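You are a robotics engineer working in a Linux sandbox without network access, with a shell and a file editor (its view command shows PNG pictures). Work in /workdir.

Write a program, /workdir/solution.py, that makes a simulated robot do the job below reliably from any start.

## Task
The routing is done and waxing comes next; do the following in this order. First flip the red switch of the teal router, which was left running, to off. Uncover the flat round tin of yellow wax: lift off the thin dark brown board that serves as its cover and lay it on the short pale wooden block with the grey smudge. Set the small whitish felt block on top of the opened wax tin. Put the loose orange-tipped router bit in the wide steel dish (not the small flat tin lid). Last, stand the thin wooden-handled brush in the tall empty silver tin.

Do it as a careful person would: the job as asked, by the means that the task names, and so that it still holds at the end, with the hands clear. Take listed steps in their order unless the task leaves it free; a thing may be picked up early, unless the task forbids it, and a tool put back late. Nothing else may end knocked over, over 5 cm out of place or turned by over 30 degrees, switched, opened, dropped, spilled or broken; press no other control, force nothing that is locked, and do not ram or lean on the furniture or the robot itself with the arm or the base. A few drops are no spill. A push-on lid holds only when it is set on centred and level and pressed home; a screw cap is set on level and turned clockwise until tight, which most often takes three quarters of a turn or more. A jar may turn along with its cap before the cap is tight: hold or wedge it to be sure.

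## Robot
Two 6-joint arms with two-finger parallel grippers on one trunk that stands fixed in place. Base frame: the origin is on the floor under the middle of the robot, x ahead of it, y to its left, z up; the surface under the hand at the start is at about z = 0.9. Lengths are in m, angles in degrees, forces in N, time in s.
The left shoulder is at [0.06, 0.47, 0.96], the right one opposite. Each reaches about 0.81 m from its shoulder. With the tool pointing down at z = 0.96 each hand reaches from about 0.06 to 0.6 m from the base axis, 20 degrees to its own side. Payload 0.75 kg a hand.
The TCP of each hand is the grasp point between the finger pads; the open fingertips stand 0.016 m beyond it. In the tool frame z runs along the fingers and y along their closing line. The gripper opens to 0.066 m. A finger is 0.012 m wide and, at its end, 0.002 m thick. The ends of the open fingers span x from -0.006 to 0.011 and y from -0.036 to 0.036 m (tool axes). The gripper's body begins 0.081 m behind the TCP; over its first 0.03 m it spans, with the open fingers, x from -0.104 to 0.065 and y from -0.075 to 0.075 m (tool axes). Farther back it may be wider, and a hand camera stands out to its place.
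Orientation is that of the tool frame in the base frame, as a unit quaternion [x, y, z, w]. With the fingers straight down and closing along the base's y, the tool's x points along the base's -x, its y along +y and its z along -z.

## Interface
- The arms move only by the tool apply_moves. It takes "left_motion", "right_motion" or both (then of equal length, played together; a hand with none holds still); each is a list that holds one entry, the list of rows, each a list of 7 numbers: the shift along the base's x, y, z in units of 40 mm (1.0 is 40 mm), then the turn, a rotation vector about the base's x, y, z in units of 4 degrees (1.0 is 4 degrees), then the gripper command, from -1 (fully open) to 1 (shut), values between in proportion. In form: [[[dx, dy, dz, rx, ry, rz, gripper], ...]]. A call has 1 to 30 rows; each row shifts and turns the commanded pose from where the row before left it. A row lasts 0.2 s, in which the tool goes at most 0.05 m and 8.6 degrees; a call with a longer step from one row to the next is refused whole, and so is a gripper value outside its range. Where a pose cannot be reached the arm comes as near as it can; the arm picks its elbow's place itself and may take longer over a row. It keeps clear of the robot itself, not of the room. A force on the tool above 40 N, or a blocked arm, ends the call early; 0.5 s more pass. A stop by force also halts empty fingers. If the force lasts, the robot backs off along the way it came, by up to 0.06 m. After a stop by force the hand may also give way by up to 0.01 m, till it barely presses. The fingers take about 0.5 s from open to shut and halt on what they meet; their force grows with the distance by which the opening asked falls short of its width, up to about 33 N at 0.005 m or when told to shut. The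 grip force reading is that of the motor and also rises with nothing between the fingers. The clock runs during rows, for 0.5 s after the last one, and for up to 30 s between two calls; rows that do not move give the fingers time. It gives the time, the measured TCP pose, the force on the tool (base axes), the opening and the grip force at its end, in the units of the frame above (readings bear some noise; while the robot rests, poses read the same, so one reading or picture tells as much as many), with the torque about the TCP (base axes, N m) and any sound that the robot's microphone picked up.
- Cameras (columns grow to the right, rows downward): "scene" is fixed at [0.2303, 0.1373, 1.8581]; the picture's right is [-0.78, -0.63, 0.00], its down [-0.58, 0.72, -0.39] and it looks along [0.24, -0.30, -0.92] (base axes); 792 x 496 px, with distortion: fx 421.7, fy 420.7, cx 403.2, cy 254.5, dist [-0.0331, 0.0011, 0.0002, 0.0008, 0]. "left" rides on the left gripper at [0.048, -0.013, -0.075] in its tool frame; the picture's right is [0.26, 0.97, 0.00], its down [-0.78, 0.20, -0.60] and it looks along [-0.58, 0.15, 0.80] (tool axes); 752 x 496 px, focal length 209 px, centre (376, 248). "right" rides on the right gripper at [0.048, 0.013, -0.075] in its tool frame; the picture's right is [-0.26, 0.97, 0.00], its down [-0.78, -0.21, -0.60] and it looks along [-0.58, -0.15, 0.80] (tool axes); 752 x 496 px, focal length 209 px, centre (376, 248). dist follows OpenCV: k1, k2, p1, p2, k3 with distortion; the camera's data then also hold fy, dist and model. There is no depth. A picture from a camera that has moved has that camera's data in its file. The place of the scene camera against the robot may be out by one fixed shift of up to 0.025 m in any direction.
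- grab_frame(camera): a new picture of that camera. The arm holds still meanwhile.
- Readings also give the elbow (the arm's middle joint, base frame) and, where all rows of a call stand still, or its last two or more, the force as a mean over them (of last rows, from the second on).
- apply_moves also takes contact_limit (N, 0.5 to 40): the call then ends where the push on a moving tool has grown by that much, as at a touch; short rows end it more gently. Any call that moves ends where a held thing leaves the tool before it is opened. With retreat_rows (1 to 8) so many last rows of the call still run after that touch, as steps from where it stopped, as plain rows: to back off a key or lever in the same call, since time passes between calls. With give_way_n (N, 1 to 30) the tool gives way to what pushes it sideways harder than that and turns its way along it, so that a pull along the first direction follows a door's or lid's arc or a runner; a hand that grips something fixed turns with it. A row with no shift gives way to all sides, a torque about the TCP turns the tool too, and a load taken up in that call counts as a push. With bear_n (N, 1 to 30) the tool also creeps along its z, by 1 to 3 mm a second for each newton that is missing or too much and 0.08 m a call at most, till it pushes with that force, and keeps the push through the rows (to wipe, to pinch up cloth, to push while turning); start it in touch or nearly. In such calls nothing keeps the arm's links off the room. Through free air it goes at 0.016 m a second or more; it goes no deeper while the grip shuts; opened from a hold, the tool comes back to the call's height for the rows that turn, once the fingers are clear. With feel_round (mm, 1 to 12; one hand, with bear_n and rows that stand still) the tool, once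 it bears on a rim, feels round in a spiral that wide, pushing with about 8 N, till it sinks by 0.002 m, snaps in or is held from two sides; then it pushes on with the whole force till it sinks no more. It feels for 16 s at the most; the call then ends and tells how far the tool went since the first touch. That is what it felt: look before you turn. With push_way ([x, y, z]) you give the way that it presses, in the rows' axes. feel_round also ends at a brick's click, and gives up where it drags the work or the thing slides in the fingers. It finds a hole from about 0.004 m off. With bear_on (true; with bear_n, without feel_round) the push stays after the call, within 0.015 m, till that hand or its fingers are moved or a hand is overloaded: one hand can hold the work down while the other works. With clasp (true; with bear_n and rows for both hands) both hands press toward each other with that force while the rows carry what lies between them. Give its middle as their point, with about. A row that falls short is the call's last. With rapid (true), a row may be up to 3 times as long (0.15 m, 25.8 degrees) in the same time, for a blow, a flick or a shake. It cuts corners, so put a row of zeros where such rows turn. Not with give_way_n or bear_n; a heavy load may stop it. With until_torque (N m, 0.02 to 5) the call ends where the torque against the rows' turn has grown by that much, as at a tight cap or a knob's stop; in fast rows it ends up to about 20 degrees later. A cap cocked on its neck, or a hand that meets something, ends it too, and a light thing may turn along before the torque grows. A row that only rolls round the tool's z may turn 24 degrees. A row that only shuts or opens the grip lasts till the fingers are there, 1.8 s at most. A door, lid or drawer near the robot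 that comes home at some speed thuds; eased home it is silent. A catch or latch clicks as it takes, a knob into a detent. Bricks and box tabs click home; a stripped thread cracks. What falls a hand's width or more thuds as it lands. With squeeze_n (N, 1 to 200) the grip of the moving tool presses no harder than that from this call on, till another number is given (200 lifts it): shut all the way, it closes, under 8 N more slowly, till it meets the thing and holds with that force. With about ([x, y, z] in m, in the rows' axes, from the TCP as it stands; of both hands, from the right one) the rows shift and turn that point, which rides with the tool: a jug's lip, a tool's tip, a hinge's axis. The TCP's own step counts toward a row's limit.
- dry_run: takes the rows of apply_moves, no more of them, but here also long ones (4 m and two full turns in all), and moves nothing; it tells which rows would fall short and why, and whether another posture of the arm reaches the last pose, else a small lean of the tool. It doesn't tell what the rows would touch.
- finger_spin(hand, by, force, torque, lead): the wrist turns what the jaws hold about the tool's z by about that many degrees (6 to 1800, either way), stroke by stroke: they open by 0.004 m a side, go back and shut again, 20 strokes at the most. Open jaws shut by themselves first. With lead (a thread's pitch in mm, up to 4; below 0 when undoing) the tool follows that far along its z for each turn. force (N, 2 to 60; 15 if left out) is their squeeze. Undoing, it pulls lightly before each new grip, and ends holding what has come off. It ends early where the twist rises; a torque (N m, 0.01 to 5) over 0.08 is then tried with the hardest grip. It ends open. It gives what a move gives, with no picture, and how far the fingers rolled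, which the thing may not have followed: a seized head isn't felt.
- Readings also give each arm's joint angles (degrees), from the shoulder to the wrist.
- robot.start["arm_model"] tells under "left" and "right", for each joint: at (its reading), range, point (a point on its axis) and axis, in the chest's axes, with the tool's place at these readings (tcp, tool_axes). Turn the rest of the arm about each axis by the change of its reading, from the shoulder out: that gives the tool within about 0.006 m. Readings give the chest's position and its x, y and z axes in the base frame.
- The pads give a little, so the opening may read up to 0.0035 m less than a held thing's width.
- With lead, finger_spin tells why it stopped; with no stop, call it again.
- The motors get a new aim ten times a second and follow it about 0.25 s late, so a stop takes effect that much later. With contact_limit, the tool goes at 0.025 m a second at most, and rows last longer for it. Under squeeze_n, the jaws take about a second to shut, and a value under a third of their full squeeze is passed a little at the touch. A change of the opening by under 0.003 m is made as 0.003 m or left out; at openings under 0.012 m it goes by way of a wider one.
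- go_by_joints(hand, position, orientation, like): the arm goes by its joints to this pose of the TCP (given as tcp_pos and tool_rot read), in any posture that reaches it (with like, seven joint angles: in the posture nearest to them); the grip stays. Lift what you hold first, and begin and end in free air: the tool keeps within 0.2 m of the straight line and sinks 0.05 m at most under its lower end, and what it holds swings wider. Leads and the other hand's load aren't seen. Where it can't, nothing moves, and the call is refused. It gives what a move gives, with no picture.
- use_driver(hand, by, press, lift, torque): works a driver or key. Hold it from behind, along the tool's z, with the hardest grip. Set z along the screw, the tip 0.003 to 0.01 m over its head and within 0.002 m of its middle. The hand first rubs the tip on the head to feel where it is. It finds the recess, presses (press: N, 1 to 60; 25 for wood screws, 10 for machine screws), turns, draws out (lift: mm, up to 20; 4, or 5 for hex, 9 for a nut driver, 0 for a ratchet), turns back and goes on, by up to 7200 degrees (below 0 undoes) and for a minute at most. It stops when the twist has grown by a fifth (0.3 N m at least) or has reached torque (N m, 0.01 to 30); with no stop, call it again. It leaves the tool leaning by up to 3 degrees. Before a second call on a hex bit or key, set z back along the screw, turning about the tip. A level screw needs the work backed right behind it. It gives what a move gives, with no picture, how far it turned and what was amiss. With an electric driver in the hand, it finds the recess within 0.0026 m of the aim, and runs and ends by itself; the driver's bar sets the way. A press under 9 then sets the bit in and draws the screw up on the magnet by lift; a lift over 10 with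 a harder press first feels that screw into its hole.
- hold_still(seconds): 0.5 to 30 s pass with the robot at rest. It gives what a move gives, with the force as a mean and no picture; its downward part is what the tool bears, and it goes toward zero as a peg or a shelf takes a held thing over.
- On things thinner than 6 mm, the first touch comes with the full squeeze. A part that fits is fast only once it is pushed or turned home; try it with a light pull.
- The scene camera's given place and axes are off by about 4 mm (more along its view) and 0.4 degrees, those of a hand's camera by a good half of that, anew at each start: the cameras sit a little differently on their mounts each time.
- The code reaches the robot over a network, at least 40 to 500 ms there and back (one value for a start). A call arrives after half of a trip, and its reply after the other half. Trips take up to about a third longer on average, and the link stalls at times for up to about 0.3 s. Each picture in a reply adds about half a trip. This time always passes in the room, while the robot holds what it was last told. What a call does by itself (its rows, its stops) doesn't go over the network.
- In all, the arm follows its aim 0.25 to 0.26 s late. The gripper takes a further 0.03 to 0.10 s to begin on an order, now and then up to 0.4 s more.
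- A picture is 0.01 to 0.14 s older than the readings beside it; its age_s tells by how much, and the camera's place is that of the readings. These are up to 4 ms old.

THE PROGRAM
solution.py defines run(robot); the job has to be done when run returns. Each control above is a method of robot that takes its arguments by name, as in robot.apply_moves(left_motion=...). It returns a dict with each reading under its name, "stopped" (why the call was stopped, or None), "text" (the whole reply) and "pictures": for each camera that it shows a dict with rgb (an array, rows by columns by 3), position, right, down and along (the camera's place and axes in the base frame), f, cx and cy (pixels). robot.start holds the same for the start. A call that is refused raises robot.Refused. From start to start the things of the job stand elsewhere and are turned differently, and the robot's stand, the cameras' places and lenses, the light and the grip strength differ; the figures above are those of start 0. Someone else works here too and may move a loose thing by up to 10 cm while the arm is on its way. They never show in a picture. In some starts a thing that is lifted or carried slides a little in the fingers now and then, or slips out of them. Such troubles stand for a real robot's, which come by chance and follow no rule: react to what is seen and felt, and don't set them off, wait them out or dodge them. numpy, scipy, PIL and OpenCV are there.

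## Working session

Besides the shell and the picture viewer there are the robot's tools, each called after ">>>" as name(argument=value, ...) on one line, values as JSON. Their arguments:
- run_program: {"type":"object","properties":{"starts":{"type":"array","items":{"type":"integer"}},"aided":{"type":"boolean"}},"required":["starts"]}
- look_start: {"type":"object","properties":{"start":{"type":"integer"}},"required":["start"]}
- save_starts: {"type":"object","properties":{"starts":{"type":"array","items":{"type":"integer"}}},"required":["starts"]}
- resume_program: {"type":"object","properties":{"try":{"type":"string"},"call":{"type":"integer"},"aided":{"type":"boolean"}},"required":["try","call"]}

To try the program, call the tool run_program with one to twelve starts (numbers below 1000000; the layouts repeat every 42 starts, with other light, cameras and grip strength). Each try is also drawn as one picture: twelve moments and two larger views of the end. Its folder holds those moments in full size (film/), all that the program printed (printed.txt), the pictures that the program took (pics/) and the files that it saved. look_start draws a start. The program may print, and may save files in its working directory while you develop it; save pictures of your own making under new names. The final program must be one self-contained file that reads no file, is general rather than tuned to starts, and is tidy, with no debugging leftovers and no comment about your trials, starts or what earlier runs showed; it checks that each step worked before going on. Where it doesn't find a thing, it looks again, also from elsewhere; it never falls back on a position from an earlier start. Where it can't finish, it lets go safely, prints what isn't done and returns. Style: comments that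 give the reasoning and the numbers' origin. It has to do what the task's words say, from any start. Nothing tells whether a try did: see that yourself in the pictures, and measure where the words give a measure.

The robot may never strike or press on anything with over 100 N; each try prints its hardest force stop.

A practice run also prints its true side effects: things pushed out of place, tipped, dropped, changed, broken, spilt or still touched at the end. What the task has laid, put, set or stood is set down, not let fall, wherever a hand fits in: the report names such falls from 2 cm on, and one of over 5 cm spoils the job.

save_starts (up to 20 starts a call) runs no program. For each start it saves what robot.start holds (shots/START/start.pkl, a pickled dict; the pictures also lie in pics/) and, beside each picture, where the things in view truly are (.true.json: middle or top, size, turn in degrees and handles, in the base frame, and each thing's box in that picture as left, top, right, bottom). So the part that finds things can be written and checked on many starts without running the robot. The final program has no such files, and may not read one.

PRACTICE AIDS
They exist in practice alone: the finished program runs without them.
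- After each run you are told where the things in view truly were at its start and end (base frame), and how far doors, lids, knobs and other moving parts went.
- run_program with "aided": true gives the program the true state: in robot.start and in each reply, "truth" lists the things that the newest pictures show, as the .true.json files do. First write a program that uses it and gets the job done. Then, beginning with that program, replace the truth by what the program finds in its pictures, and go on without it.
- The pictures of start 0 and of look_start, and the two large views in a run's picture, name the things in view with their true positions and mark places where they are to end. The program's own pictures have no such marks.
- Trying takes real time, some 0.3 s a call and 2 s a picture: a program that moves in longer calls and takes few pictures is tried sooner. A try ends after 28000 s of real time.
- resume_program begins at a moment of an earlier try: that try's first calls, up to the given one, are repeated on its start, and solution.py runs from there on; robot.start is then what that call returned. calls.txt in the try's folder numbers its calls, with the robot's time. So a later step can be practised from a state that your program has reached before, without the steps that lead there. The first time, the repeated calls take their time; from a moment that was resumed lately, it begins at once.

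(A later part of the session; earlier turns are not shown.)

>>> run_program(starts=[84,86,90,92,93,94,96,97,98,99,100,103], aided=true)

```text
start 84: the program ran to its end; ended at 325 s after 142 calls; force stops 0; side effects: none; picture: runs/017_start84/film.png
truly, at the start (base frame, m): router switch middle [0.504, -0.05, 1.04], turned to 24.0 degrees (shut -24.0, open 24.0); walnut scrap middle [0.46, 0.14, 0.936], turned -90.0 degrees; maple offcut middle [0.661, 0.181, 0.91], turned -21.0 degrees; hard felt block middle [0.534, 0.04, 0.91], turned -141.0 degrees; open wax tin middle [0.46, 0.14, 0.915], turned -90.0 degrees; widest router bit middle [0.365, -0.176, 0.93], turned -23.0 degrees; steel parts dish middle [0.428, -0.304, 0.921], turned -176.0 degrees; glue brush middle [0.52, -0.188, 0.904], turned 176.0 degrees; brush tin middle [0.727, -0.248, 0.942], turned -32.0 degrees; blue-banded battery middle [0.55, -0.05, 1.099], turned -90.0 degrees; plunge router middle [0.55, -0.05, 1.005], turned -90.0 degrees; router base middle [0.549, -0.051, 0.912], slid to -0.0 (shut 0.0, open 0.014)
truly, at the end (base frame, m): router switch middle [0.504, -0.05, 1.03], turned to -24.0 degrees (shut -24.0, open 24.0); walnut scrap middle [0.661, 0.181, 0.926], turned -20.0 degrees; maple offcut middle [0.661, 0.181, 0.91], turned -21.0 degrees; hard felt block middle [0.459, 0.139, 0.94], turned -172.0 degrees; open wax tin middle [0.46, 0.142, 0.915], turned -90.0 degrees; widest router bit middle [0.415, -0.313, 0.923], turned -168.0 degrees; steel parts dish middle [0.428, -0.304, 0.921], turned -176.0 degrees; glue brush middle [0.711, -0.26, 0.979], turned -145.0 degrees; brush tin middle [0.727, -0.248, 0.942], turned -32.0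 degrees; glue-specked bar clamp middle [0.366, 0.586, 0.917], turned -95.0 degrees; glue-specked bar clamp release lever middle [0.388, 0.579, 0.917], turned to -0.0 degrees (shut 0.0, open 10.0); glue-specked bar clamp trigger middle [0.379, 0.542, 0.917], turned to -0.0 degrees (shut 0.0, open 20.0); steel rule middle [0.46, 0.607, 0.921], turned -148.0 degrees; glue-specked bar clamp bar middle [0.5, 0.596, 0.917], slid to 0.1159 (shut 0.0, open 0.198)
truly, parts that move: router switch turns from -24 (shut) to 24 (open) degrees: 24 at the start, -24 to 24 on the way, -24 at the end; router base slides from 0 (shut) to 14 (open) mm: -0 at the start, -0 to 1.2 on the way, -0 at the end; glue-specked bar clamp release lever turns from 0 (shut) to 10 (open) degrees: -0 at the start, -0 to -0 on the way, -0 at the end; glue-specked bar clamp trigger turns from 0 (shut) to 20 (open) degrees: -0 at the start, -0 to -0 on the way, -0 at the end; glue-specked bar clamp bar slides from 0 (shut) to 198 (open) mm: 115.9 at the start, 115.9 to 115.9 on the way, 115.9 at the end; router bit turns from 0 (shut) to 360 (open) degrees: 169464 at the start, 169464 to 202996 on the way, 202996 at the end
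All done.
END sim 315 real 499 cpu 51

start 86: the program ran to its end; ended at 374 s after 159 calls; force stops 0; side effects: none; picture: runs/017_start86/film.png
truly, at the start (base frame, m): router switch middle [0.504, -0.05, 1.04], turned to 24.0 degrees (shut -24.0, open 24.0); walnut scrap middle [0.46, 0.14, 0.936], turned -90.0 degrees; maple offcut middle [0.601, 0.227, 0.91], turned -45.0 degrees; hard felt block middle [0.558, 0.068, 0.91], turned 115.0 degrees; open wax tin middle [0.46, 0.14, 0.915], turned -90.0 degrees; widest router bit middle [0.369, -0.184, 0.93], turned 14.0 degrees; steel parts dish middle [0.441, -0.319, 0.921], turned 62.0 degrees; glue brush middle [0.38, -0.046, 0.904], turned -90.0 degrees; brush tin middle [0.725, -0.216, 0.942], turned 132.0 degrees; blue-banded battery middle [0.55, -0.05, 1.099], turned -90.0 degrees; plunge router middle [0.55, -0.05, 1.005], turned -90.0 degrees; router base middle [0.549, -0.051, 0.912], slid to -0.0 (shut 0.0, open 0.014)
truly, at the end (base frame, m): router switch middle [0.504, -0.05, 1.03], turned to -24.0 degrees (shut -24.0, open 24.0); walnut scrap middle [0.617, 0.21, 0.926], turned -45.0 degrees; maple offcut middle [0.601, 0.227, 0.91], turned -45.0 degrees; hard felt block middle [0.46, 0.14, 0.94], turned 131.0 degrees; open wax tin middle [0.464, 0.136, 0.915], turned -89.0 degrees; widest router bit middle [0.445, -0.314, 0.923], turned 135.0 degrees; steel parts dish middle [0.441, -0.319, 0.921], turned 62.0 degrees; glue brush middle [0.71, -0.23, 0.978], turned -138.0 degrees; brush tin middle [0.725, -0.216, 0.942], turned 132.0 degrees; glue-specked bar clamp middle [0.366, 0.586, 0.917], turned -95.0 degrees; glue-specked bar clamp release lever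 middle [0.388, 0.579, 0.917], turned to -0.0 degrees (shut 0.0, open 10.0); glue-specked bar clamp trigger middle [0.379, 0.542, 0.917], turned to -0.0 degrees (shut 0.0, open 20.0); steel rule middle [0.46, 0.607, 0.921], turned -148.0 degrees; glue-specked bar clamp bar middle [0.5, 0.596, 0.917], slid to 0.1159 (shut 0.0, open 0.198)
truly, parts that move: router switch turns from -24 (shut) to 24 (open) degrees: 24 at the start, -24 to 24 on the way, -24 at the end; router base slides from 0 (shut) to 14 (open) mm: -0 at the start, -0 to -0 on the way, -0 at the end; glue-specked bar clamp release lever turns from 0 (shut) to 10 (open) degrees: -0 at the start, -0 to -0 on the way, -0 at the end; glue-specked bar clamp trigger turns from 0 (shut) to 20 (open) degrees: -0 at the start, -0 to -0 on the way, -0 at the end; glue-specked bar clamp bar slides from 0 (shut) to 198 (open) mm: 115.9 at the start, 115.9 to 115.9 on the way, 115.9 at the end; router bit turns from 0 (shut) to 360 (open) degrees: 173355 at the start, 173355 to 211843 on the way, 211843 at the end
 64 TROUBLE no hand can get at the felt
120 TROUBLE the brush has moved
All done.
END sim 366 real 569 cpu 58

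start 90: the program ran to its end; ended at 235 s after 135 calls; force stops 0; side effects: none; picture: runs/017_start90/film.png
truly, at the start (base frame, m): router switch middle [0.504, 0.0, 1.04], turned to 24.0 degrees (shut -24.0, open 24.0); walnut scrap middle [0.46, 0.19, 0.936], turned -90.0 degrees; maple offcut middle [0.58, 0.212, 0.91], turned -113.0 degrees; hard felt block middle [0.425, 0.007, 0.91], turned 4.0 degrees; open wax tin middle [0.46, 0.19, 0.915], turned -90.0 degrees; widest router bit middle [0.495, -0.127, 0.93], turned -43.0 degrees; steel parts dish middle [0.438, -0.357, 0.921], turned 152.0 degrees; glue brush middle [0.354, -0.094, 0.904], turned -143.0 degrees; brush tin middle [0.602, -0.326, 0.942], turned 120.0 degrees; blue-banded battery middle [0.55, 0.0, 1.099], turned -90.0 degrees; plunge router middle [0.55, 0.0, 1.005], turned -90.0 degrees; router base middle [0.549, -0.001, 0.912], slid to -0.0 (shut 0.0, open 0.014)
truly, at the end (base frame, m): router switch middle [0.504, 0.0, 1.03], turned to -24.0 degrees (shut -24.0, open 24.0); walnut scrap middle [0.58, 0.212, 0.926], turned -38.0 degrees; maple offcut middle [0.581, 0.213, 0.91], turned -113.0 degrees; hard felt block middle [0.456, 0.199, 0.94], turned -3.0 degrees; open wax tin middle [0.458, 0.199, 0.915], turned -89.0 degrees; widest router bit middle [0.44, -0.363, 0.923], turned -2.0 degrees; steel parts dish middle [0.438, -0.357, 0.921], turned 152.0 degrees; glue brush middle [0.598, -0.323, 0.99], turned 136.0 degrees; brush tin middle [0.602, -0.326, 0.942], turned 120.0 degrees; glue-specked bar clamp middle [0.366, 0.636, 0.917], turned -95.0 degrees; glue-specked bar clamp trigger middle [0.379, 0.592, 0.917], turned to -0.0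 degrees (shut 0.0, open 20.0); glue-specked bar clamp release lever middle [0.388, 0.629, 0.917], turned to -0.0 degrees (shut 0.0, open 10.0); steel rule middle [0.46, 0.657, 0.921], turned -148.0 degrees; glue-specked bar clamp bar middle [0.5, 0.646, 0.917], slid to 0.1159 (shut 0.0, open 0.198)
truly, parts that move: router switch turns from -24 (shut) to 24 (open) degrees: 24 at the start, -24 to 24 on the way, -24 at the end; router base slides from 0 (shut) to 14 (open) mm: -0 at the start, -0 to -0 on the way, -0 at the end; glue-specked bar clamp trigger turns from 0 (shut) to 20 (open) degrees: -0 at the start, -0 to -0 on the way, -0 at the end; glue-specked bar clamp release lever turns from 0 (shut) to 10 (open) degrees: -0 at the start, -0 to -0 on the way, -0 at the end; glue-specked bar clamp bar slides from 0 (shut) to 198 (open) mm: 115.9 at the start, 115.9 to 115.9 on the way, 115.9 at the end; router bit turns from 0 (shut) to 360 (open) degrees: 157624 at the start, 157624 to 185568 on the way, 185568 at the end
All done.
END sim 230 real 410 cpu 37

start 92: the program ran to its end; ended at 275 s after 135 calls; force stops 0; side effects: none; picture: runs/017_start92/film.png
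truly, at the start (base frame, m): router switch middle [0.454, -0.05, 1.04], turned to 24.0 degrees (shut -24.0, open 24.0); walnut scrap middle [0.41, 0.14, 0.936], turned -90.0 degrees; maple offcut middle [0.573, 0.219, 0.91], turned 164.0 degrees; hard felt block middle [0.306, 0.099, 0.91], turned 33.0 degrees; open wax tin middle [0.41, 0.14, 0.915], turned -90.0 degrees; widest router bit middle [0.412, -0.065, 0.93], turned -99.0 degrees; steel parts dish middle [0.422, -0.359, 0.921], turned 158.0 degrees; glue brush middle [0.321, -0.13, 0.904], turned 86.0 degrees; brush tin middle [0.639, -0.232, 0.942], turned 43.0 degrees; blue-banded battery middle [0.5, -0.05, 1.099], turned -90.0 degrees; plunge router middle [0.5, -0.05, 1.005], turned -90.0 degrees; router base middle [0.499, -0.051, 0.912], slid to -0.0 (shut 0.0, open 0.014)
truly, at the end (base frame, m): router switch middle [0.454, -0.05, 1.03], turned to -24.0 degrees (shut -24.0, open 24.0); walnut scrap middle [0.573, 0.219, 0.926], turned -15.0 degrees; maple offcut middle [0.573, 0.219, 0.91], turned 164.0 degrees; hard felt block middle [0.409, 0.146, 0.94], turned -9.0 degrees; open wax tin middle [0.411, 0.147, 0.915], turned -91.0 degrees; widest router bit middle [0.429, -0.354, 0.923], turned 105.0 degrees; steel parts dish middle [0.422, -0.359, 0.921], turned 158.0 degrees; glue brush middle [0.638, -0.231, 0.99], turned 139.0 degrees; brush tin middle [0.639, -0.232, 0.942], turned 43.0 degrees; glue-specked bar clamp middle [0.316, 0.586, 0.917], turned -95.0 degrees; glue-specked bar clamp release lever middle [0.338, 0.579, 0.917], turned to -0.0 degrees (shut 0.0, open 10.0); glue-specked bar clamp trigger middle [0.329, 0.542, 0.917], turned to -0.0 degrees (shut 0.0, open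 20.0); steel rule middle [0.41, 0.607, 0.921], turned -148.0 degrees; glue-specked bar clamp bar middle [0.45, 0.596, 0.917], slid to 0.1159 (shut 0.0, open 0.198); wax tin lid middle [0.559, -0.525, 0.904], turned -90.0 degrees
truly, parts that move: router switch turns from -24 (shut) to 24 (open) degrees: 24 at the start, -24 to 24 on the way, -24 at the end; router base slides from 0 (shut) to 14 (open) mm: -0 at the start, -0 to 0.2 on the way, -0 at the end; glue-specked bar clamp release lever turns from 0 (shut) to 10 (open) degrees: -0 at the start, -0 to -0 on the way, -0 at the end; glue-specked bar clamp trigger turns from 0 (shut) to 20 (open) degrees: -0 at the start, -0 to -0 on the way, -0 at the end; glue-specked bar clamp bar slides from 0 (shut) to 198 (open) mm: 115.9 at the start, 115.9 to 115.9 on the way, 115.9 at the end; router bit turns from 0 (shut) to 360 (open) degrees: 164076 at the start, 164076 to 191421 on the way, 191421 at the end
All done.
END sim 265 real 464 cpu 45

start 93: the program ran to its end; ended at 266 s after 146 calls; force stops 0; side effects: none; picture: runs/017_start93/film.png
truly, at the start (base frame, m): router switch middle [0.504, 0.0, 1.04], turned to 24.0 degrees (shut -24.0, open 24.0); walnut scrap middle [0.46, 0.19, 0.936], turned -90.0 degrees; maple offcut middle [0.641, 0.285, 0.91], turned -48.0 degrees; hard felt block middle [0.394, 0.079, 0.91], turned 16.0 degrees; open wax tin middle [0.46, 0.19, 0.915], turned -90.0 degrees; widest router bit middle [0.465, -0.008, 0.93], turned -36.0 degrees; steel parts dish middle [0.428, -0.352, 0.921], turned -7.0 degrees; glue brush middle [0.387, -0.082, 0.904], turned -70.0 degrees; brush tin middle [0.649, -0.212, 0.942], turned -4.0 degrees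; blue-banded battery middle [0.55, 0.0, 1.099], turned -90.0 degrees; plunge router middle [0.55, 0.0, 1.005], turned -90.0 degrees; router base middle [0.549, -0.001, 0.912], slid to -0.0 (shut 0.0, open 0.014)
truly, at the end (base frame, m): router switch middle [0.504, 0.0, 1.03], turned to -24.0 degrees (shut -24.0, open 24.0); walnut scrap middle [0.641, 0.284, 0.926], turned -50.0 degrees; maple offcut middle [0.641, 0.285, 0.91], turned -48.0 degrees; hard felt block middle [0.458, 0.191, 0.94], turned -2.0 degrees; open wax tin middle [0.46, 0.19, 0.915], turned -90.0 degrees; widest router bit middle [0.43, -0.338, 0.923], turned -135.0 degrees; steel parts dish middle [0.428, -0.352, 0.921], turned -7.0 degrees; glue brush middle [0.65, -0.21, 0.99], turned 155.0 degrees; brush tin middle [0.649, -0.212, 0.942], turned -4.0 degrees
truly, parts that move: router switch turns from -24 (shut) to 24 (open) degrees: 24 at the start, -24 to 24 on the way, -24 at the end; router base slides from 0 (shut) to 14 (open) mm: -0 at the start, -0 to 0.1 on the way, -0 at the end; glue-specked bar clamp trigger turns from 0 (shut) to 20 (open) degrees: -0 at the start, -0 to -0 on the way, -0 at the end; glue-specked bar clamp release lever turns from 0 (shut) to 10 (open) degrees: -0 at the start, -0 to -0 on the way, -0 at the end; glue-specked bar clamp bar slides from 0 (shut) to 198 (open) mm: 115.9 at the start, 115.9 to 115.9 on the way, 115.9 at the end; router bit turns from 0 (shut) to 360 (open) degrees: 159253 at the start, 159253 to 190557 on the way, 190557 at the end
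All done.
END sim 257 real 467 cpu 53

start 94: the program ran to its end; ended at 246 s after 133 calls; force stops 0; side effects: none; picture: runs/017_start94/film.png
truly, at the start (base frame, m): router switch middle [0.454, 0.0, 1.04], turned to 24.0 degrees (shut -24.0, open 24.0); walnut scrap middle [0.41, 0.19, 0.936], turned -90.0 degrees; maple offcut middle [0.541, 0.13, 0.91], turned 96.0 degrees; hard felt block middle [0.281, 0.013, 0.91], turned -100.0 degrees; open wax tin middle [0.41, 0.19, 0.915], turned -90.0 degrees; widest router bit middle [0.34, -0.078, 0.93], turned -67.0 degrees; steel parts dish middle [0.518, -0.284, 0.921], turned 9.0 degrees; glue brush middle [0.276, -0.128, 0.904], turned 79.0 degrees; brush tin middle [0.696, -0.202, 0.942], turned 112.0 degrees; glue-specked bar clamp trigger middle [0.329, 0.592, 0.917], turned to -0.0 degrees (shut 0.0, open 20.0); blue-banded battery middle [0.5, 0.0, 1.099], turned -90.0 degrees; glue-specked bar clamp release lever middle [0.338, 0.629, 0.917], turned to -0.0 degrees (shut 0.0, open 10.0); glue-specked bar clamp middle [0.316, 0.636, 0.917], turned -95.0 degrees; plunge router middle [0.5, 0.0, 1.005], turned -90.0 degrees; steel rule middle [0.41, 0.657, 0.921], turned -148.0 degrees; glue-specked bar clamp bar middle [0.45, 0.646, 0.917], slid to 0.1159 (shut 0.0, open 0.198)
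truly, at the end (base frame, m): router switch middle [0.454, 0.0, 1.03], turned to -24.0 degrees (shut -24.0, open 24.0); walnut scrap middle [0.539, 0.129, 0.926], turned -83.0 degrees; maple offcut middle [0.537, 0.13, 0.91], turned 97.0 degrees; hard felt block middle [0.409, 0.191, 0.94], turned -87.0 degrees; open wax tin middle [0.408, 0.19, 0.915], turned -90.0 degrees; widest router bit middle [0.526, -0.291, 0.923], turned 90.0 degrees; steel parts dish middle [0.518, -0.284, 0.921], turned 9.0 degrees; glue brush middle [0.696, -0.201, 0.99], turned -12.0 degrees; brush tin middle [0.696, -0.202, 0.942], turned 112.0 degrees; glue-specked bar clamp middle [0.316, 0.636, 0.917], turned -95.0 degrees; glue-specked bar clamp trigger middle [0.329, 0.592, 0.917], turned to -0.0 degrees (shut 0.0, open 20.0); glue-specked bar clamp release lever middle [0.338, 0.629, 0.917], turned to -0.0 degrees (shut 0.0, open 10.0); steel rule middle [0.41, 0.657, 0.921], turned -148.0 degrees; glue-specked bar clamp bar middle [0.45, 0.646, 0.917], slid to 0.1159 (shut 0.0, open 0.198); wax tin lid middle [0.559, -0.475, 0.904], turned -90.0 degrees
truly, parts that move: router switch turns from -24 (shut) to 24 (open) degrees: 24 at the start, -24 to 24 on the way, -24 at the end; glue-specked bar clamp trigger turns from 0 (shut) to 20 (open) degrees: -0 at the start, -0 to -0 on the way, -0 at the end; glue-specked bar clamp release lever turns from 0 (shut) to 10 (open) degrees: -0 at the start, -0 to -0 on the way, -0 at the end; glue-specked bar clamp bar slides from 0 (shut) to 198 (open) mm: 115.9 at the start, 115.9 to 115.9 on the way, 115.9 at the end; router bit turns from 0 (shut) to 360 (open) degrees: 87346.3 at the start, 87346.3 to 177186 on the way, 177186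 at the end; router base slides from 0 (shut) to 14 (open) mm: -0 at the start, -0 to -0 on the way, -0 at the end
All done.
END sim 237 real 440 cpu 44

start 96: the program ran to its end; ended at 340 s after 171 calls; force stops 0; side effects: none; picture: runs/017_start96/film.png
truly, at the start (base frame, m): router switch middle [0.504, 0.0, 1.04], turned to 24.0 degrees (shut -24.0, open 24.0); walnut scrap middle [0.46, 0.19, 0.936], turned -90.0 degrees; maple offcut middle [0.666, 0.293, 0.91], turned -27.0 degrees; hard felt block middle [0.445, -0.006, 0.91], turned -41.0 degrees; open wax tin middle [0.46, 0.19, 0.915], turned -90.0 degrees; widest router bit middle [0.445, -0.148, 0.93], turned -101.0 degrees; steel parts dish middle [0.506, -0.334, 0.921], turned 176.0 degrees; glue brush middle [0.345, -0.148, 0.904], turned 101.0 degrees; brush tin middle [0.687, -0.207, 0.942], turned 155.0 degrees; glue-specked bar clamp trigger middle [0.379, 0.592, 0.917], turned to -0.0 degrees (shut 0.0, open 20.0); glue-specked bar clamp middle [0.366, 0.636, 0.917], turned -95.0 degrees; glue-specked bar clamp release lever middle [0.388, 0.629, 0.917], turned to -0.0 degrees (shut 0.0, open 10.0); blue-banded battery middle [0.55, 0.0, 1.099], turned -90.0 degrees; plunge router middle [0.55, 0.0, 1.005], turned -90.0 degrees; steel rule middle [0.46, 0.657, 0.921], turned -148.0 degrees; glue-specked bar clamp bar middle [0.5, 0.646, 0.917], slid to 0.1159 (shut 0.0, open 0.198)
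truly, at the end (base frame, m): router switch middle [0.504, 0.0, 1.03], turned to -24.0 degrees (shut -24.0, open 24.0); walnut scrap middle [0.669, 0.295, 0.926], turned -29.0 degrees; maple offcut middle [0.666, 0.293, 0.91], turned -27.0 degrees; hard felt block middle [0.462, 0.19, 0.94], turned -28.0 degrees; open wax tin middle [0.46, 0.19, 0.915], turned -90.0 degrees; widest router bit middle [0.51, -0.328, 0.923], turned 89.0 degrees; steel parts dish middle [0.506, -0.334, 0.921], turned 176.0 degrees; glue brush middle [0.682, -0.204, 0.99], turned 152.0 degrees; brush tin middle [0.687, -0.207, 0.942], turned 155.0 degrees; glue-specked bar clamp middle [0.366, 0.636, 0.917], turned -95.0 degrees; glue-specked bar clamp trigger middle [0.379, 0.592, 0.917], turned to -0.0 degrees (shut 0.0, open 20.0); glue-specked bar clamp release lever middle [0.388, 0.629, 0.917], turned to -0.0 degrees (shut 0.0, open 10.0); steel rule middle [0.46, 0.657, 0.921], turned -148.0 degrees; glue-specked bar clamp bar middle [0.5, 0.646, 0.917], slid to 0.1159 (shut 0.0, open 0.198)
truly, parts that move: router switch turns from -24 (shut) to 24 (open) degrees: 24 at the start, -24 to 24 on the way, -24 at the end; glue-specked bar clamp trigger turns from 0 (shut) to 20 (open) degrees: -0 at the start, -0 to -0 on the way, -0 at the end; glue-specked bar clamp release lever turns from 0 (shut) to 10 (open) degrees: -0 at the start, -0 to -0 on the way, -0 at the end; glue-specked bar clamp bar slides from 0 (shut) to 198 (open) mm: 115.9 at the start, 115.9 to 115.9 on the way, 115.9 at the end; router base slides from 0 (shut) to 14 (open) mm: -0 at the start, -0 to 0.8 on the way, -0 at the end; router bit turns from 0 (shut) to 360 (open) degrees: 162380 at the start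, 162380 to 293728 on the way, 293728 at the end
 19 TROUBLE the fingertips did not get over the switch
All done.
END sim 330 real 557 cpu 55

start 97: the program ran to its end; ended at 324 s after 144 calls; force stops 0; side effects: none; picture: runs/017_start97/film.png
truly, at the start (base frame, m): router switch middle [0.504, 0.1, 1.04], turned to 24.0 degrees (shut -24.0, open 24.0); walnut scrap middle [0.46, 0.29, 0.936], turned -90.0 degrees; maple offcut middle [0.599, 0.209, 0.91], turned -27.0 degrees; hard felt block middle [0.329, 0.108, 0.91], turned 104.0 degrees; open wax tin middle [0.46, 0.29, 0.915], turned -90.0 degrees; widest router bit middle [0.556, -0.041, 0.93], turned -9.0 degrees; steel parts dish middle [0.406, -0.188, 0.921], turned 123.0 degrees; glue brush middle [0.527, 0.04, 0.904], turned -173.0 degrees; brush tin middle [0.579, -0.105, 0.942], turned -175.0 degrees; glue-specked bar clamp middle [0.367, 0.736, 0.917], turned -95.0 degrees; glue-specked bar clamp trigger middle [0.379, 0.692, 0.917], turned to -0.0 degrees (shut 0.0, open 20.0); glue-specked bar clamp release lever middle [0.388, 0.729, 0.917], turned to -0.0 degrees (shut 0.0, open 10.0); steel rule middle [0.46, 0.757, 0.921], turned -148.0 degrees; blue-banded battery middle [0.55, 0.1, 1.099], turned -90.0 degrees; glue-specked bar clamp bar middle [0.5, 0.746, 0.917], slid to 0.1159 (shut 0.0, open 0.198); plunge router middle [0.55, 0.1, 1.005], turned -90.0 degrees
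truly, at the end (base frame, m): router switch middle [0.504, 0.1, 1.03], turned to -24.0 degrees (shut -24.0, open 24.0); walnut scrap middle [0.577, 0.222, 0.926], turned -70.0 degrees; maple offcut middle [0.599, 0.209, 0.91], turned -27.0 degrees; hard felt block middle [0.462, 0.292, 0.94], turned 172.0 degrees; open wax tin middle [0.46, 0.29, 0.915], turned -90.0 degrees; widest router bit middle [0.4, -0.182, 0.923], turned -124.0 degrees; steel parts dish middle [0.406, -0.188, 0.921], turned 123.0 degrees; glue brush middle [0.588, -0.086, 0.979], turned 65.0 degrees; brush tin middle [0.579, -0.105, 0.942], turned -175.0 degrees; glue-specked bar clamp bar middle [0.5, 0.746, 0.917], slid to 0.1159 (shut 0.0, open 0.198)
truly, parts that move: router switch turns from -24 (shut) to 24 (open) degrees: 24 at the start, -24 to 24 on the way, -24 at the end; glue-specked bar clamp trigger turns from 0 (shut) to 20 (open) degrees: -0 at the start, -0 to -0 on the way, -0 at the end; glue-specked bar clamp release lever turns from 0 (shut) to 10 (open) degrees: -0 at the start, -0 to -0 on the way, -0 at the end; glue-specked bar clamp bar slides from 0 (shut) to 198 (open) mm: 115.9 at the start, 115.9 to 115.9 on the way, 115.9 at the end; router base slides from 0 (shut) to 14 (open) mm: -0 at the start, -0 to 0.7 on the way, -0 at the end; router bit turns from 0 (shut) to 360 (open) degrees: 291892 at the start, 291892 to 341887 on the way, 341887 at the end; third cabinet top drawer slides from 0 (shut) to 380 (open) mm: -0 at the start, -0 to -0 on the way, -0 at the end
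   STOPPED 113 stopped in row 11 (right hand): the held thing left the tool; the commanded pose
All done.
END sim 316 real 576 cpu 80

start 98: the program ran to its end; ended at 254 s after 134 calls; force stops 0; side effects: none; picture: runs/017_start98/film.png
truly, at the start (base frame, m): router switch middle [0.504, 0.0, 1.04], turned to 24.0 degrees (shut -24.0, open 24.0); walnut scrap middle [0.46, 0.19, 0.936], turned -90.0 degrees; maple offcut middle [0.575, 0.199, 0.91], turned 74.0 degrees; hard felt block middle [0.336, 0.083, 0.91], turned 97.0 degrees; open wax tin middle [0.46, 0.19, 0.915], turned -90.0 degrees; widest router bit middle [0.507, -0.198, 0.93], turned 138.0 degrees; steel parts dish middle [0.4, -0.247, 0.921], turned -178.0 degrees; glue brush middle [0.359, -0.077, 0.904], turned -33.0 degrees; brush tin middle [0.614, -0.275, 0.942], turned -155.0 degrees; blue-banded battery middle [0.55, 0.0, 1.099], turned -90.0 degrees; plunge router middle [0.55, 0.0, 1.005], turned -90.0 degrees; router base middle [0.549, -0.001, 0.912], slid to -0.0 (shut 0.0, open 0.014)
truly, at the end (base frame, m): router switch middle [0.504, 0.0, 1.03], turned to -24.0 degrees (shut -24.0, open 24.0); walnut scrap middle [0.573, 0.199, 0.926], turned -75.0 degrees; maple offcut middle [0.576, 0.199, 0.91], turned 73.0 degrees; hard felt block middle [0.459, 0.188, 0.94], turned 153.0 degrees; open wax tin middle [0.461, 0.19, 0.915], turned -90.0 degrees; widest router bit middle [0.402, -0.23, 0.923], turned 112.0 degrees; steel parts dish middle [0.4, -0.247, 0.921], turned -177.0 degrees; glue brush middle [0.614, -0.273, 0.99], turned 75.0 degrees; brush tin middle [0.614, -0.275, 0.942], turned -155.0 degrees
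truly, parts that move: router switch turns from -24 (shut) to 24 (open) degrees: 24 at the start, -24 to 24 on the way, -24 at the end; router base slides from 0 (shut) to 14 (open) mm: -0 at the start, -0 to -0 on the way, -0 at the end; glue-specked bar clamp trigger turns from 0 (shut) to 20 (open) degrees: -0 at the start, -0 to -0 on the way, -0 at the end; glue-specked bar clamp release lever turns from 0 (shut) to 10 (open) degrees: -0 at the start, -0 to -0 on the way, -0 at the end; glue-specked bar clamp bar slides from 0 (shut) to 198 (open) mm: 115.9 at the start, 115.9 to 115.9 on the way, 115.9 at the end; router bit turns from 0 (shut) to 360 (open) degrees: 159453 at the start, 159453 to 190623 on the way, 190623 at the end
All done.
END sim 245 real 440 cpu 43

start 99: the program ran to its end; ended at 295 s after 136 calls; force stops 0; side effects: none; picture: runs/017_start99/film.png
truly, at the start (base frame, m): router switch middle [0.504, 0.0, 1.04], turned to 24.0 degrees (shut -24.0, open 24.0); walnut scrap middle [0.46, 0.19, 0.936], turned -90.0 degrees; maple offcut middle [0.583, 0.207, 0.91], turned 121.0 degrees; hard felt block middle [0.432, -0.06, 0.91], turned 84.0 degrees; open wax tin middle [0.46, 0.19, 0.915], turned -90.0 degrees; widest router bit middle [0.421, -0.14, 0.93], turned 134.0 degrees; steel parts dish middle [0.532, -0.34, 0.921], turned -2.0 degrees; glue brush middle [0.387, -0.258, 0.904], turned 99.0 degrees; brush tin middle [0.72, -0.19, 0.942], turned -39.0 degrees; blue-banded battery middle [0.55, 0.0, 1.099], turned -90.0 degrees; plunge router middle [0.55, 0.0, 1.005], turned -90.0 degrees; router base middle [0.549, -0.001, 0.912], slid to -0.0 (shut 0.0, open 0.014)
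truly, at the end (base frame, m): router switch middle [0.504, 0.0, 1.03], turned to -24.0 degrees (shut -24.0, open 24.0); walnut scrap middle [0.582, 0.206, 0.926], turned -59.0 degrees; maple offcut middle [0.583, 0.207, 0.91], turned 121.0 degrees; hard felt block middle [0.459, 0.191, 0.94], turned -147.0 degrees; open wax tin middle [0.459, 0.192, 0.915], turned -90.0 degrees; widest router bit middle [0.539, -0.325, 0.923], turned 90.0 degrees; steel parts dish middle [0.532, -0.34, 0.921], turned -2.0 degrees; glue brush middle [0.702, -0.2, 0.979], turned -155.0 degrees; brush tin middle [0.72, -0.19, 0.942], turned -39.0 degrees; glue-specked bar clamp middle [0.366, 0.636, 0.917], turned -95.0 degrees; glue-specked bar clamp trigger middle [0.379, 0.592, 0.917], turned to -0.0 degrees (shut 0.0, open 20.0); glue-specked bar clamp release lever middle [0.388, 0.629, 0.917], turned to -0.0 degrees (shut 0.0, open 10.0); steel rule middle [0.46, 0.657, 0.921], turned -148.0 degrees; glue-specked bar clamp bar middle [0.5, 0.646, 0.917], slid to 0.1159 (shut 0.0, open 0.198)
truly, parts that move: router switch turns from -24 (shut) to 24 (open) degrees: 24 at the start, -24 to 24 on the way, -24 at the end; router base slides from 0 (shut) to 14 (open) mm: -0 at the start, -0 to 0.6 on the way, -0 at the end; glue-specked bar clamp trigger turns from 0 (shut) to 20 (open) degrees: -0 at the start, -0 to -0 on the way, -0 at the end; glue-specked bar clamp release lever turns from 0 (shut) to 10 (open) degrees: -0 at the start, -0 to -0 on the way, -0 at the end; glue-specked bar clamp bar slides from 0 (shut) to 198 (open) mm: 115.9 at the start, 115.9 to 115.9 on the way, 115.9 at the end; router bit turns from 0 (shut) to 360 (open) degrees: 160717 at the start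, 160717 to 191022 on the way, 191022 at the end; third cabinet top drawer slides from 0 (shut) to 380 (open) mm: -0 at the start, -0 to -0 on the way, -0 at the end
All done.
END sim 286 real 491 cpu 48

start 100: the program ran to its end; ended at 305 s after 134 calls; force stops 0; side effects: none; picture: runs/017_start100/film.png
truly, at the start (base frame, m): router switch middle [0.454, 0.05, 1.04], turned to 24.0 degrees (shut -24.0, open 24.0); walnut scrap middle [0.41, 0.24, 0.936], turned -90.0 degrees; maple offcut middle [0.553, 0.262, 0.91], turned -169.0 degrees; hard felt block middle [0.378, 0.127, 0.91], turned 7.0 degrees; open wax tin middle [0.41, 0.24, 0.915], turned -90.0 degrees; widest router bit middle [0.518, -0.092, 0.93], turned 134.0 degrees; steel parts dish middle [0.385, -0.234, 0.921], turned -113.0 degrees; glue brush middle [0.329, -0.03, 0.904], turned -113.0 degrees; brush tin middle [0.622, -0.047, 0.942], turned 160.0 degrees; blue-banded battery middle [0.5, 0.05, 1.099], turned -90.0 degrees; plunge router middle [0.5, 0.05, 1.005], turned -90.0 degrees; router bit middle [0.5, 0.05, 0.936], turned to 24652.2 degrees (shut 0.0, open 360.0); router base middle [0.499, 0.049, 0.912], slid to -0.0 (shut 0.0, open 0.014); wax tin lid middle [0.559, -0.425, 0.904], turned -90.0 degrees; brass bench dog middle [0.635, -0.498, 0.911], turned -90.0 degrees
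truly, at the end (base frame, m): router switch middle [0.454, 0.05, 1.03], turned to -24.0 degrees (shut -24.0, open 24.0); walnut scrap middle [0.554, 0.261, 0.926], turned -167.0 degrees; maple offcut middle [0.553, 0.262, 0.91], turned -169.0 degrees; hard felt block middle [0.409, 0.239, 0.94], turned 142.0 degrees; open wax tin middle [0.41, 0.24, 0.915], turned -90.0 degrees; widest router bit middle [0.39, -0.232, 0.923], turned -75.0 degrees; steel parts dish middle [0.385, -0.234, 0.921], turned -113.0 degrees; glue brush middle [0.625, -0.046, 0.99], turned 65.0 degrees; brush tin middle [0.622, -0.047, 0.942], turned 160.0 degrees; glue-specked bar clamp trigger middle [0.329, 0.642, 0.917], turned to -0.0 degrees (shut 0.0, open 20.0); glue-specked bar clamp middle [0.316, 0.686, 0.917], turned -95.0 degrees; glue-specked bar clamp release lever middle [0.338, 0.679, 0.917], turned to -0.0 degrees (shut 0.0, open 10.0); steel rule middle [0.41, 0.707, 0.921], turned -148.0 degrees; glue-specked bar clamp bar middle [0.45, 0.696, 0.917], slid to 0.1159 (shut 0.0, open 0.198)
truly, parts that move: router switch turns from -24 (shut) to 24 (open) degrees: 24 at the start, -24 to 24 on the way, -24 at the end; router bit turns from 0 (shut) to 360 (open) degrees: 24652.2 at the start, 24652.2 to 200069 on the way, 200069 at the end; router base slides from 0 (shut) to 14 (open) mm: -0 at the start, -0 to 0.6 on the way, -0 at the end; glue-specked bar clamp trigger turns from 0 (shut) to 20 (open) degrees: -0 at the start, -0 to -0 on the way, -0 at the end; glue-specked bar clamp release lever turns from 0 (shut) to 10 (open) degrees: -0 at the start, -0 to -0 on the way, -0 at the end; glue-specked bar clamp bar slides from 0 (shut) to 198 (open) mm: 115.9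 at the start, 115.9 to 115.9 on the way, 115.9 at the end
All done.
END sim 295 real 502 cpu 44

start 103: the program ran to its end; ended at 320 s after 166 calls; force stops 0; side effects: none; picture: runs/017_start103/film.png
truly, at the start (base frame, m): router switch middle [0.554, 0.05, 1.04], turned to 24.0 degrees (shut -24.0, open 24.0); walnut scrap middle [0.51, 0.24, 0.936], turned -90.0 degrees; maple offcut middle [0.694, 0.306, 0.91], turned 142.0 degrees; hard felt block middle [0.516, 0.124, 0.91], turned -77.0 degrees; open wax tin middle [0.51, 0.24, 0.915], turned -90.0 degrees; widest router bit middle [0.416, -0.113, 0.93], turned -31.0 degrees; steel parts dish middle [0.46, -0.234, 0.921], turned -19.0 degrees; glue brush middle [0.403, 0.039, 0.904], turned 70.0 degrees; brush tin middle [0.689, -0.245, 0.942], turned -37.0 degrees; blue-banded battery middle [0.6, 0.05, 1.099], turned -90.0 degrees; plunge router middle [0.6, 0.05, 1.005], turned -90.0 degrees; router base middle [0.599, 0.049, 0.912], slid to -0.0 (shut 0.0, open 0.014)
truly, at the end (base frame, m): router switch middle [0.554, 0.05, 1.03], turned to -24.0 degrees (shut -24.0, open 24.0); walnut scrap middle [0.691, 0.304, 0.926], turned -37.0 degrees; maple offcut middle [0.689, 0.305, 0.91], turned 143.0 degrees; hard felt block middle [0.428, 0.26, 0.94], turned -12.0 degrees; open wax tin middle [0.429, 0.262, 0.915], turned -93.0 degrees; widest router bit middle [0.47, -0.23, 0.923], turned 152.0 degrees; steel parts dish middle [0.46, -0.234, 0.921], turned -19.0 degrees; glue brush middle [0.701, -0.228, 0.978], turned 54.0 degrees; brush tin middle [0.689, -0.245, 0.942], turned -37.0 degrees; glue-specked bar clamp bar middle [0.55, 0.696, 0.917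], slid to 0.1159 (shut 0.0, open 0.198)
truly, parts that move: router switch turns from -24 (shut) to 24 (open) degrees: 24 at the start, -24 to 24 on the way, -24 at the end; router base slides from 0 (shut) to 14 (open) mm: -0 at the start, -0 to 3 on the way, -0 at the end; glue-specked bar clamp trigger turns from 0 (shut) to 20 (open) degrees: -0 at the start, -0 to -0 on the way, -0 at the end; glue-specked bar clamp release lever turns from 0 (shut) to 10 (open) degrees: -0 at the start, -0 to -0 on the way, -0 at the end; glue-specked bar clamp bar slides from 0 (shut) to 198 (open) mm: 115.9 at the start, 115.9 to 115.9 on the way, 115.9 at the end; router bit turns from 0 (shut) to 360 (open) degrees: 161216 at the start, 161216 to 190823 on the way, 190823 at the end
All done.
END sim 312 real 526 cpu 54
```

```bash
cd /workdir && ls && wc -l src/*.py && cat o1.txt | tail -40
```

```text
build.py
cal.py
cal2.py
cd.py
colst.py
crop.py
cz.py
d
dd
dv.py
e1.py
ed.py
ex1.py
ex2.py
ex3.py
ex4.py
explore_head.py
fb.py
fing.py
fing2.py
fl.py
fr.py
ft.py
ft2.py
geo.py
gp.py
grid.py
jl.py
kin.py
lay.py
m1.py
mc.py
mont.py
nd.py
o1.txt
o2.txt
outl.py
pics
rect.py
runs
rv.py
rv2.py
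shots
sl.py
sol.py
sol_old.py
sol_t.py
solution.py
src
src_bak1
src_bak2
start0
t0.py
t1.py
t2.py
t3.py
t4.py
t5.py
t6.py
t7.py
t8.py
tab.py
tb.py
tmove.py
tp.py
tplan.py
tr.py
ts.py
v
zoom.py
   136 src/a_geometry.py
   162 src/b_shapes.py
   246 src/c_seeing.py
   390 src/d_belief.py
   403 src/e_planner.py
   109 src/f_arms.py
   348 src/g_job.py
    91 src/z_dev.py
  1885 total
0 wax tin [0.36 0.15] yaw -90 R [-0.19  0.2 ] pick NOWHERE 1.8s DRAG left   2.5 az  -60 tilt  45 [-26.  97.   0.] 1
0 wax tin [0.4  0.12] yaw -90 R [-0.15  0.17] pick NOWHERE 1.8s DRAG left   3.2 az  -60 tilt  45 [-34. 126.   0.] 2
0 felt [0.59 0.12] yaw -141 R [0.04 0.17] pick left  16.3 az    5 tilt  41 wax tin 1.0s DRAG left   2.4 az  -20 // pick left  13.2 az    2 tilt  33 wax tin 1.5s DRAG left   1.9 az  -40
/workdir/tplan.py:2: RuntimeWarning: invalid value encountered in arccos
  def desc(P,st): return 'NOWHERE' if st is NOWHERE else '%-5s %4.1f az %4.0f tilt %3.0f %s'%(st.side,st.cost,np.arctan2(st.tool[1,2],st.tool[0,2])/DEG,np.arccos(-st.tool[2,2])/DEG,st.into or np.round(st.leg*1e3))
2 wax tin [0.47 0.08] yaw -90 R [-0.08  0.13] pick left   8.0 az  -79 tilt  33 wax tin 1.9s DRAG left   2.0 az  -60
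3 wax tin [0.43 0.21] yaw -90 R [-0.12  0.26] pick left   7.6 az  -76 tilt  41 wax tin 4.7s DRAG left   1.2 az  -20
3 wax tin [0.38 0.09] yaw -90 R [-0.17  0.14] pick right  7.2 az   40 tilt  26 wax tin 13.9s DRAG left   2.2 az  -2
3 felt [0.48 0.04] yaw 70 R [-0.07  0.09] pick left   7.2 az  -73 tilt  33 wax tin 16.2s DRAG left   1.4 az  -2
4 felt [ 0.51 -0.01] yaw 99 R [-0.09 -0.06] pick left   7.1 az  -59 tilt  41 wax tin 3.6s DRAG right  1.2 az   60
4 felt [ 0.54 -0.02] yaw 99 R [-0.06 -0.07] pick left  13.2 az  -50 tilt  49 wax tin 2.8s DRAG right  1.5 az   60
6 bit [ 0.54 -0.09] yaw -43 R [-0.01 -0.09] pick NOWHERE 2.9s
Traceback (most recent call last):
  File "/workdir/tmove.py", line 19, in <module>
    sim(B,P,n,out.append); tot[mv]+=1
    ~~~^^^^^^^^^^^^^^^^^^
  File "/workdir/tplan.py", line 23, in sim
    B.put(n,lv.tool@grip,RESTING_SPREAD)
            ~~~~~~~^~~~~
ValueError: matmul: Input operand 0 does not have enough dimensions (has 0, gufunc core with signature (n?,k),(k,m?)->(n?,m?) requires 1)
```

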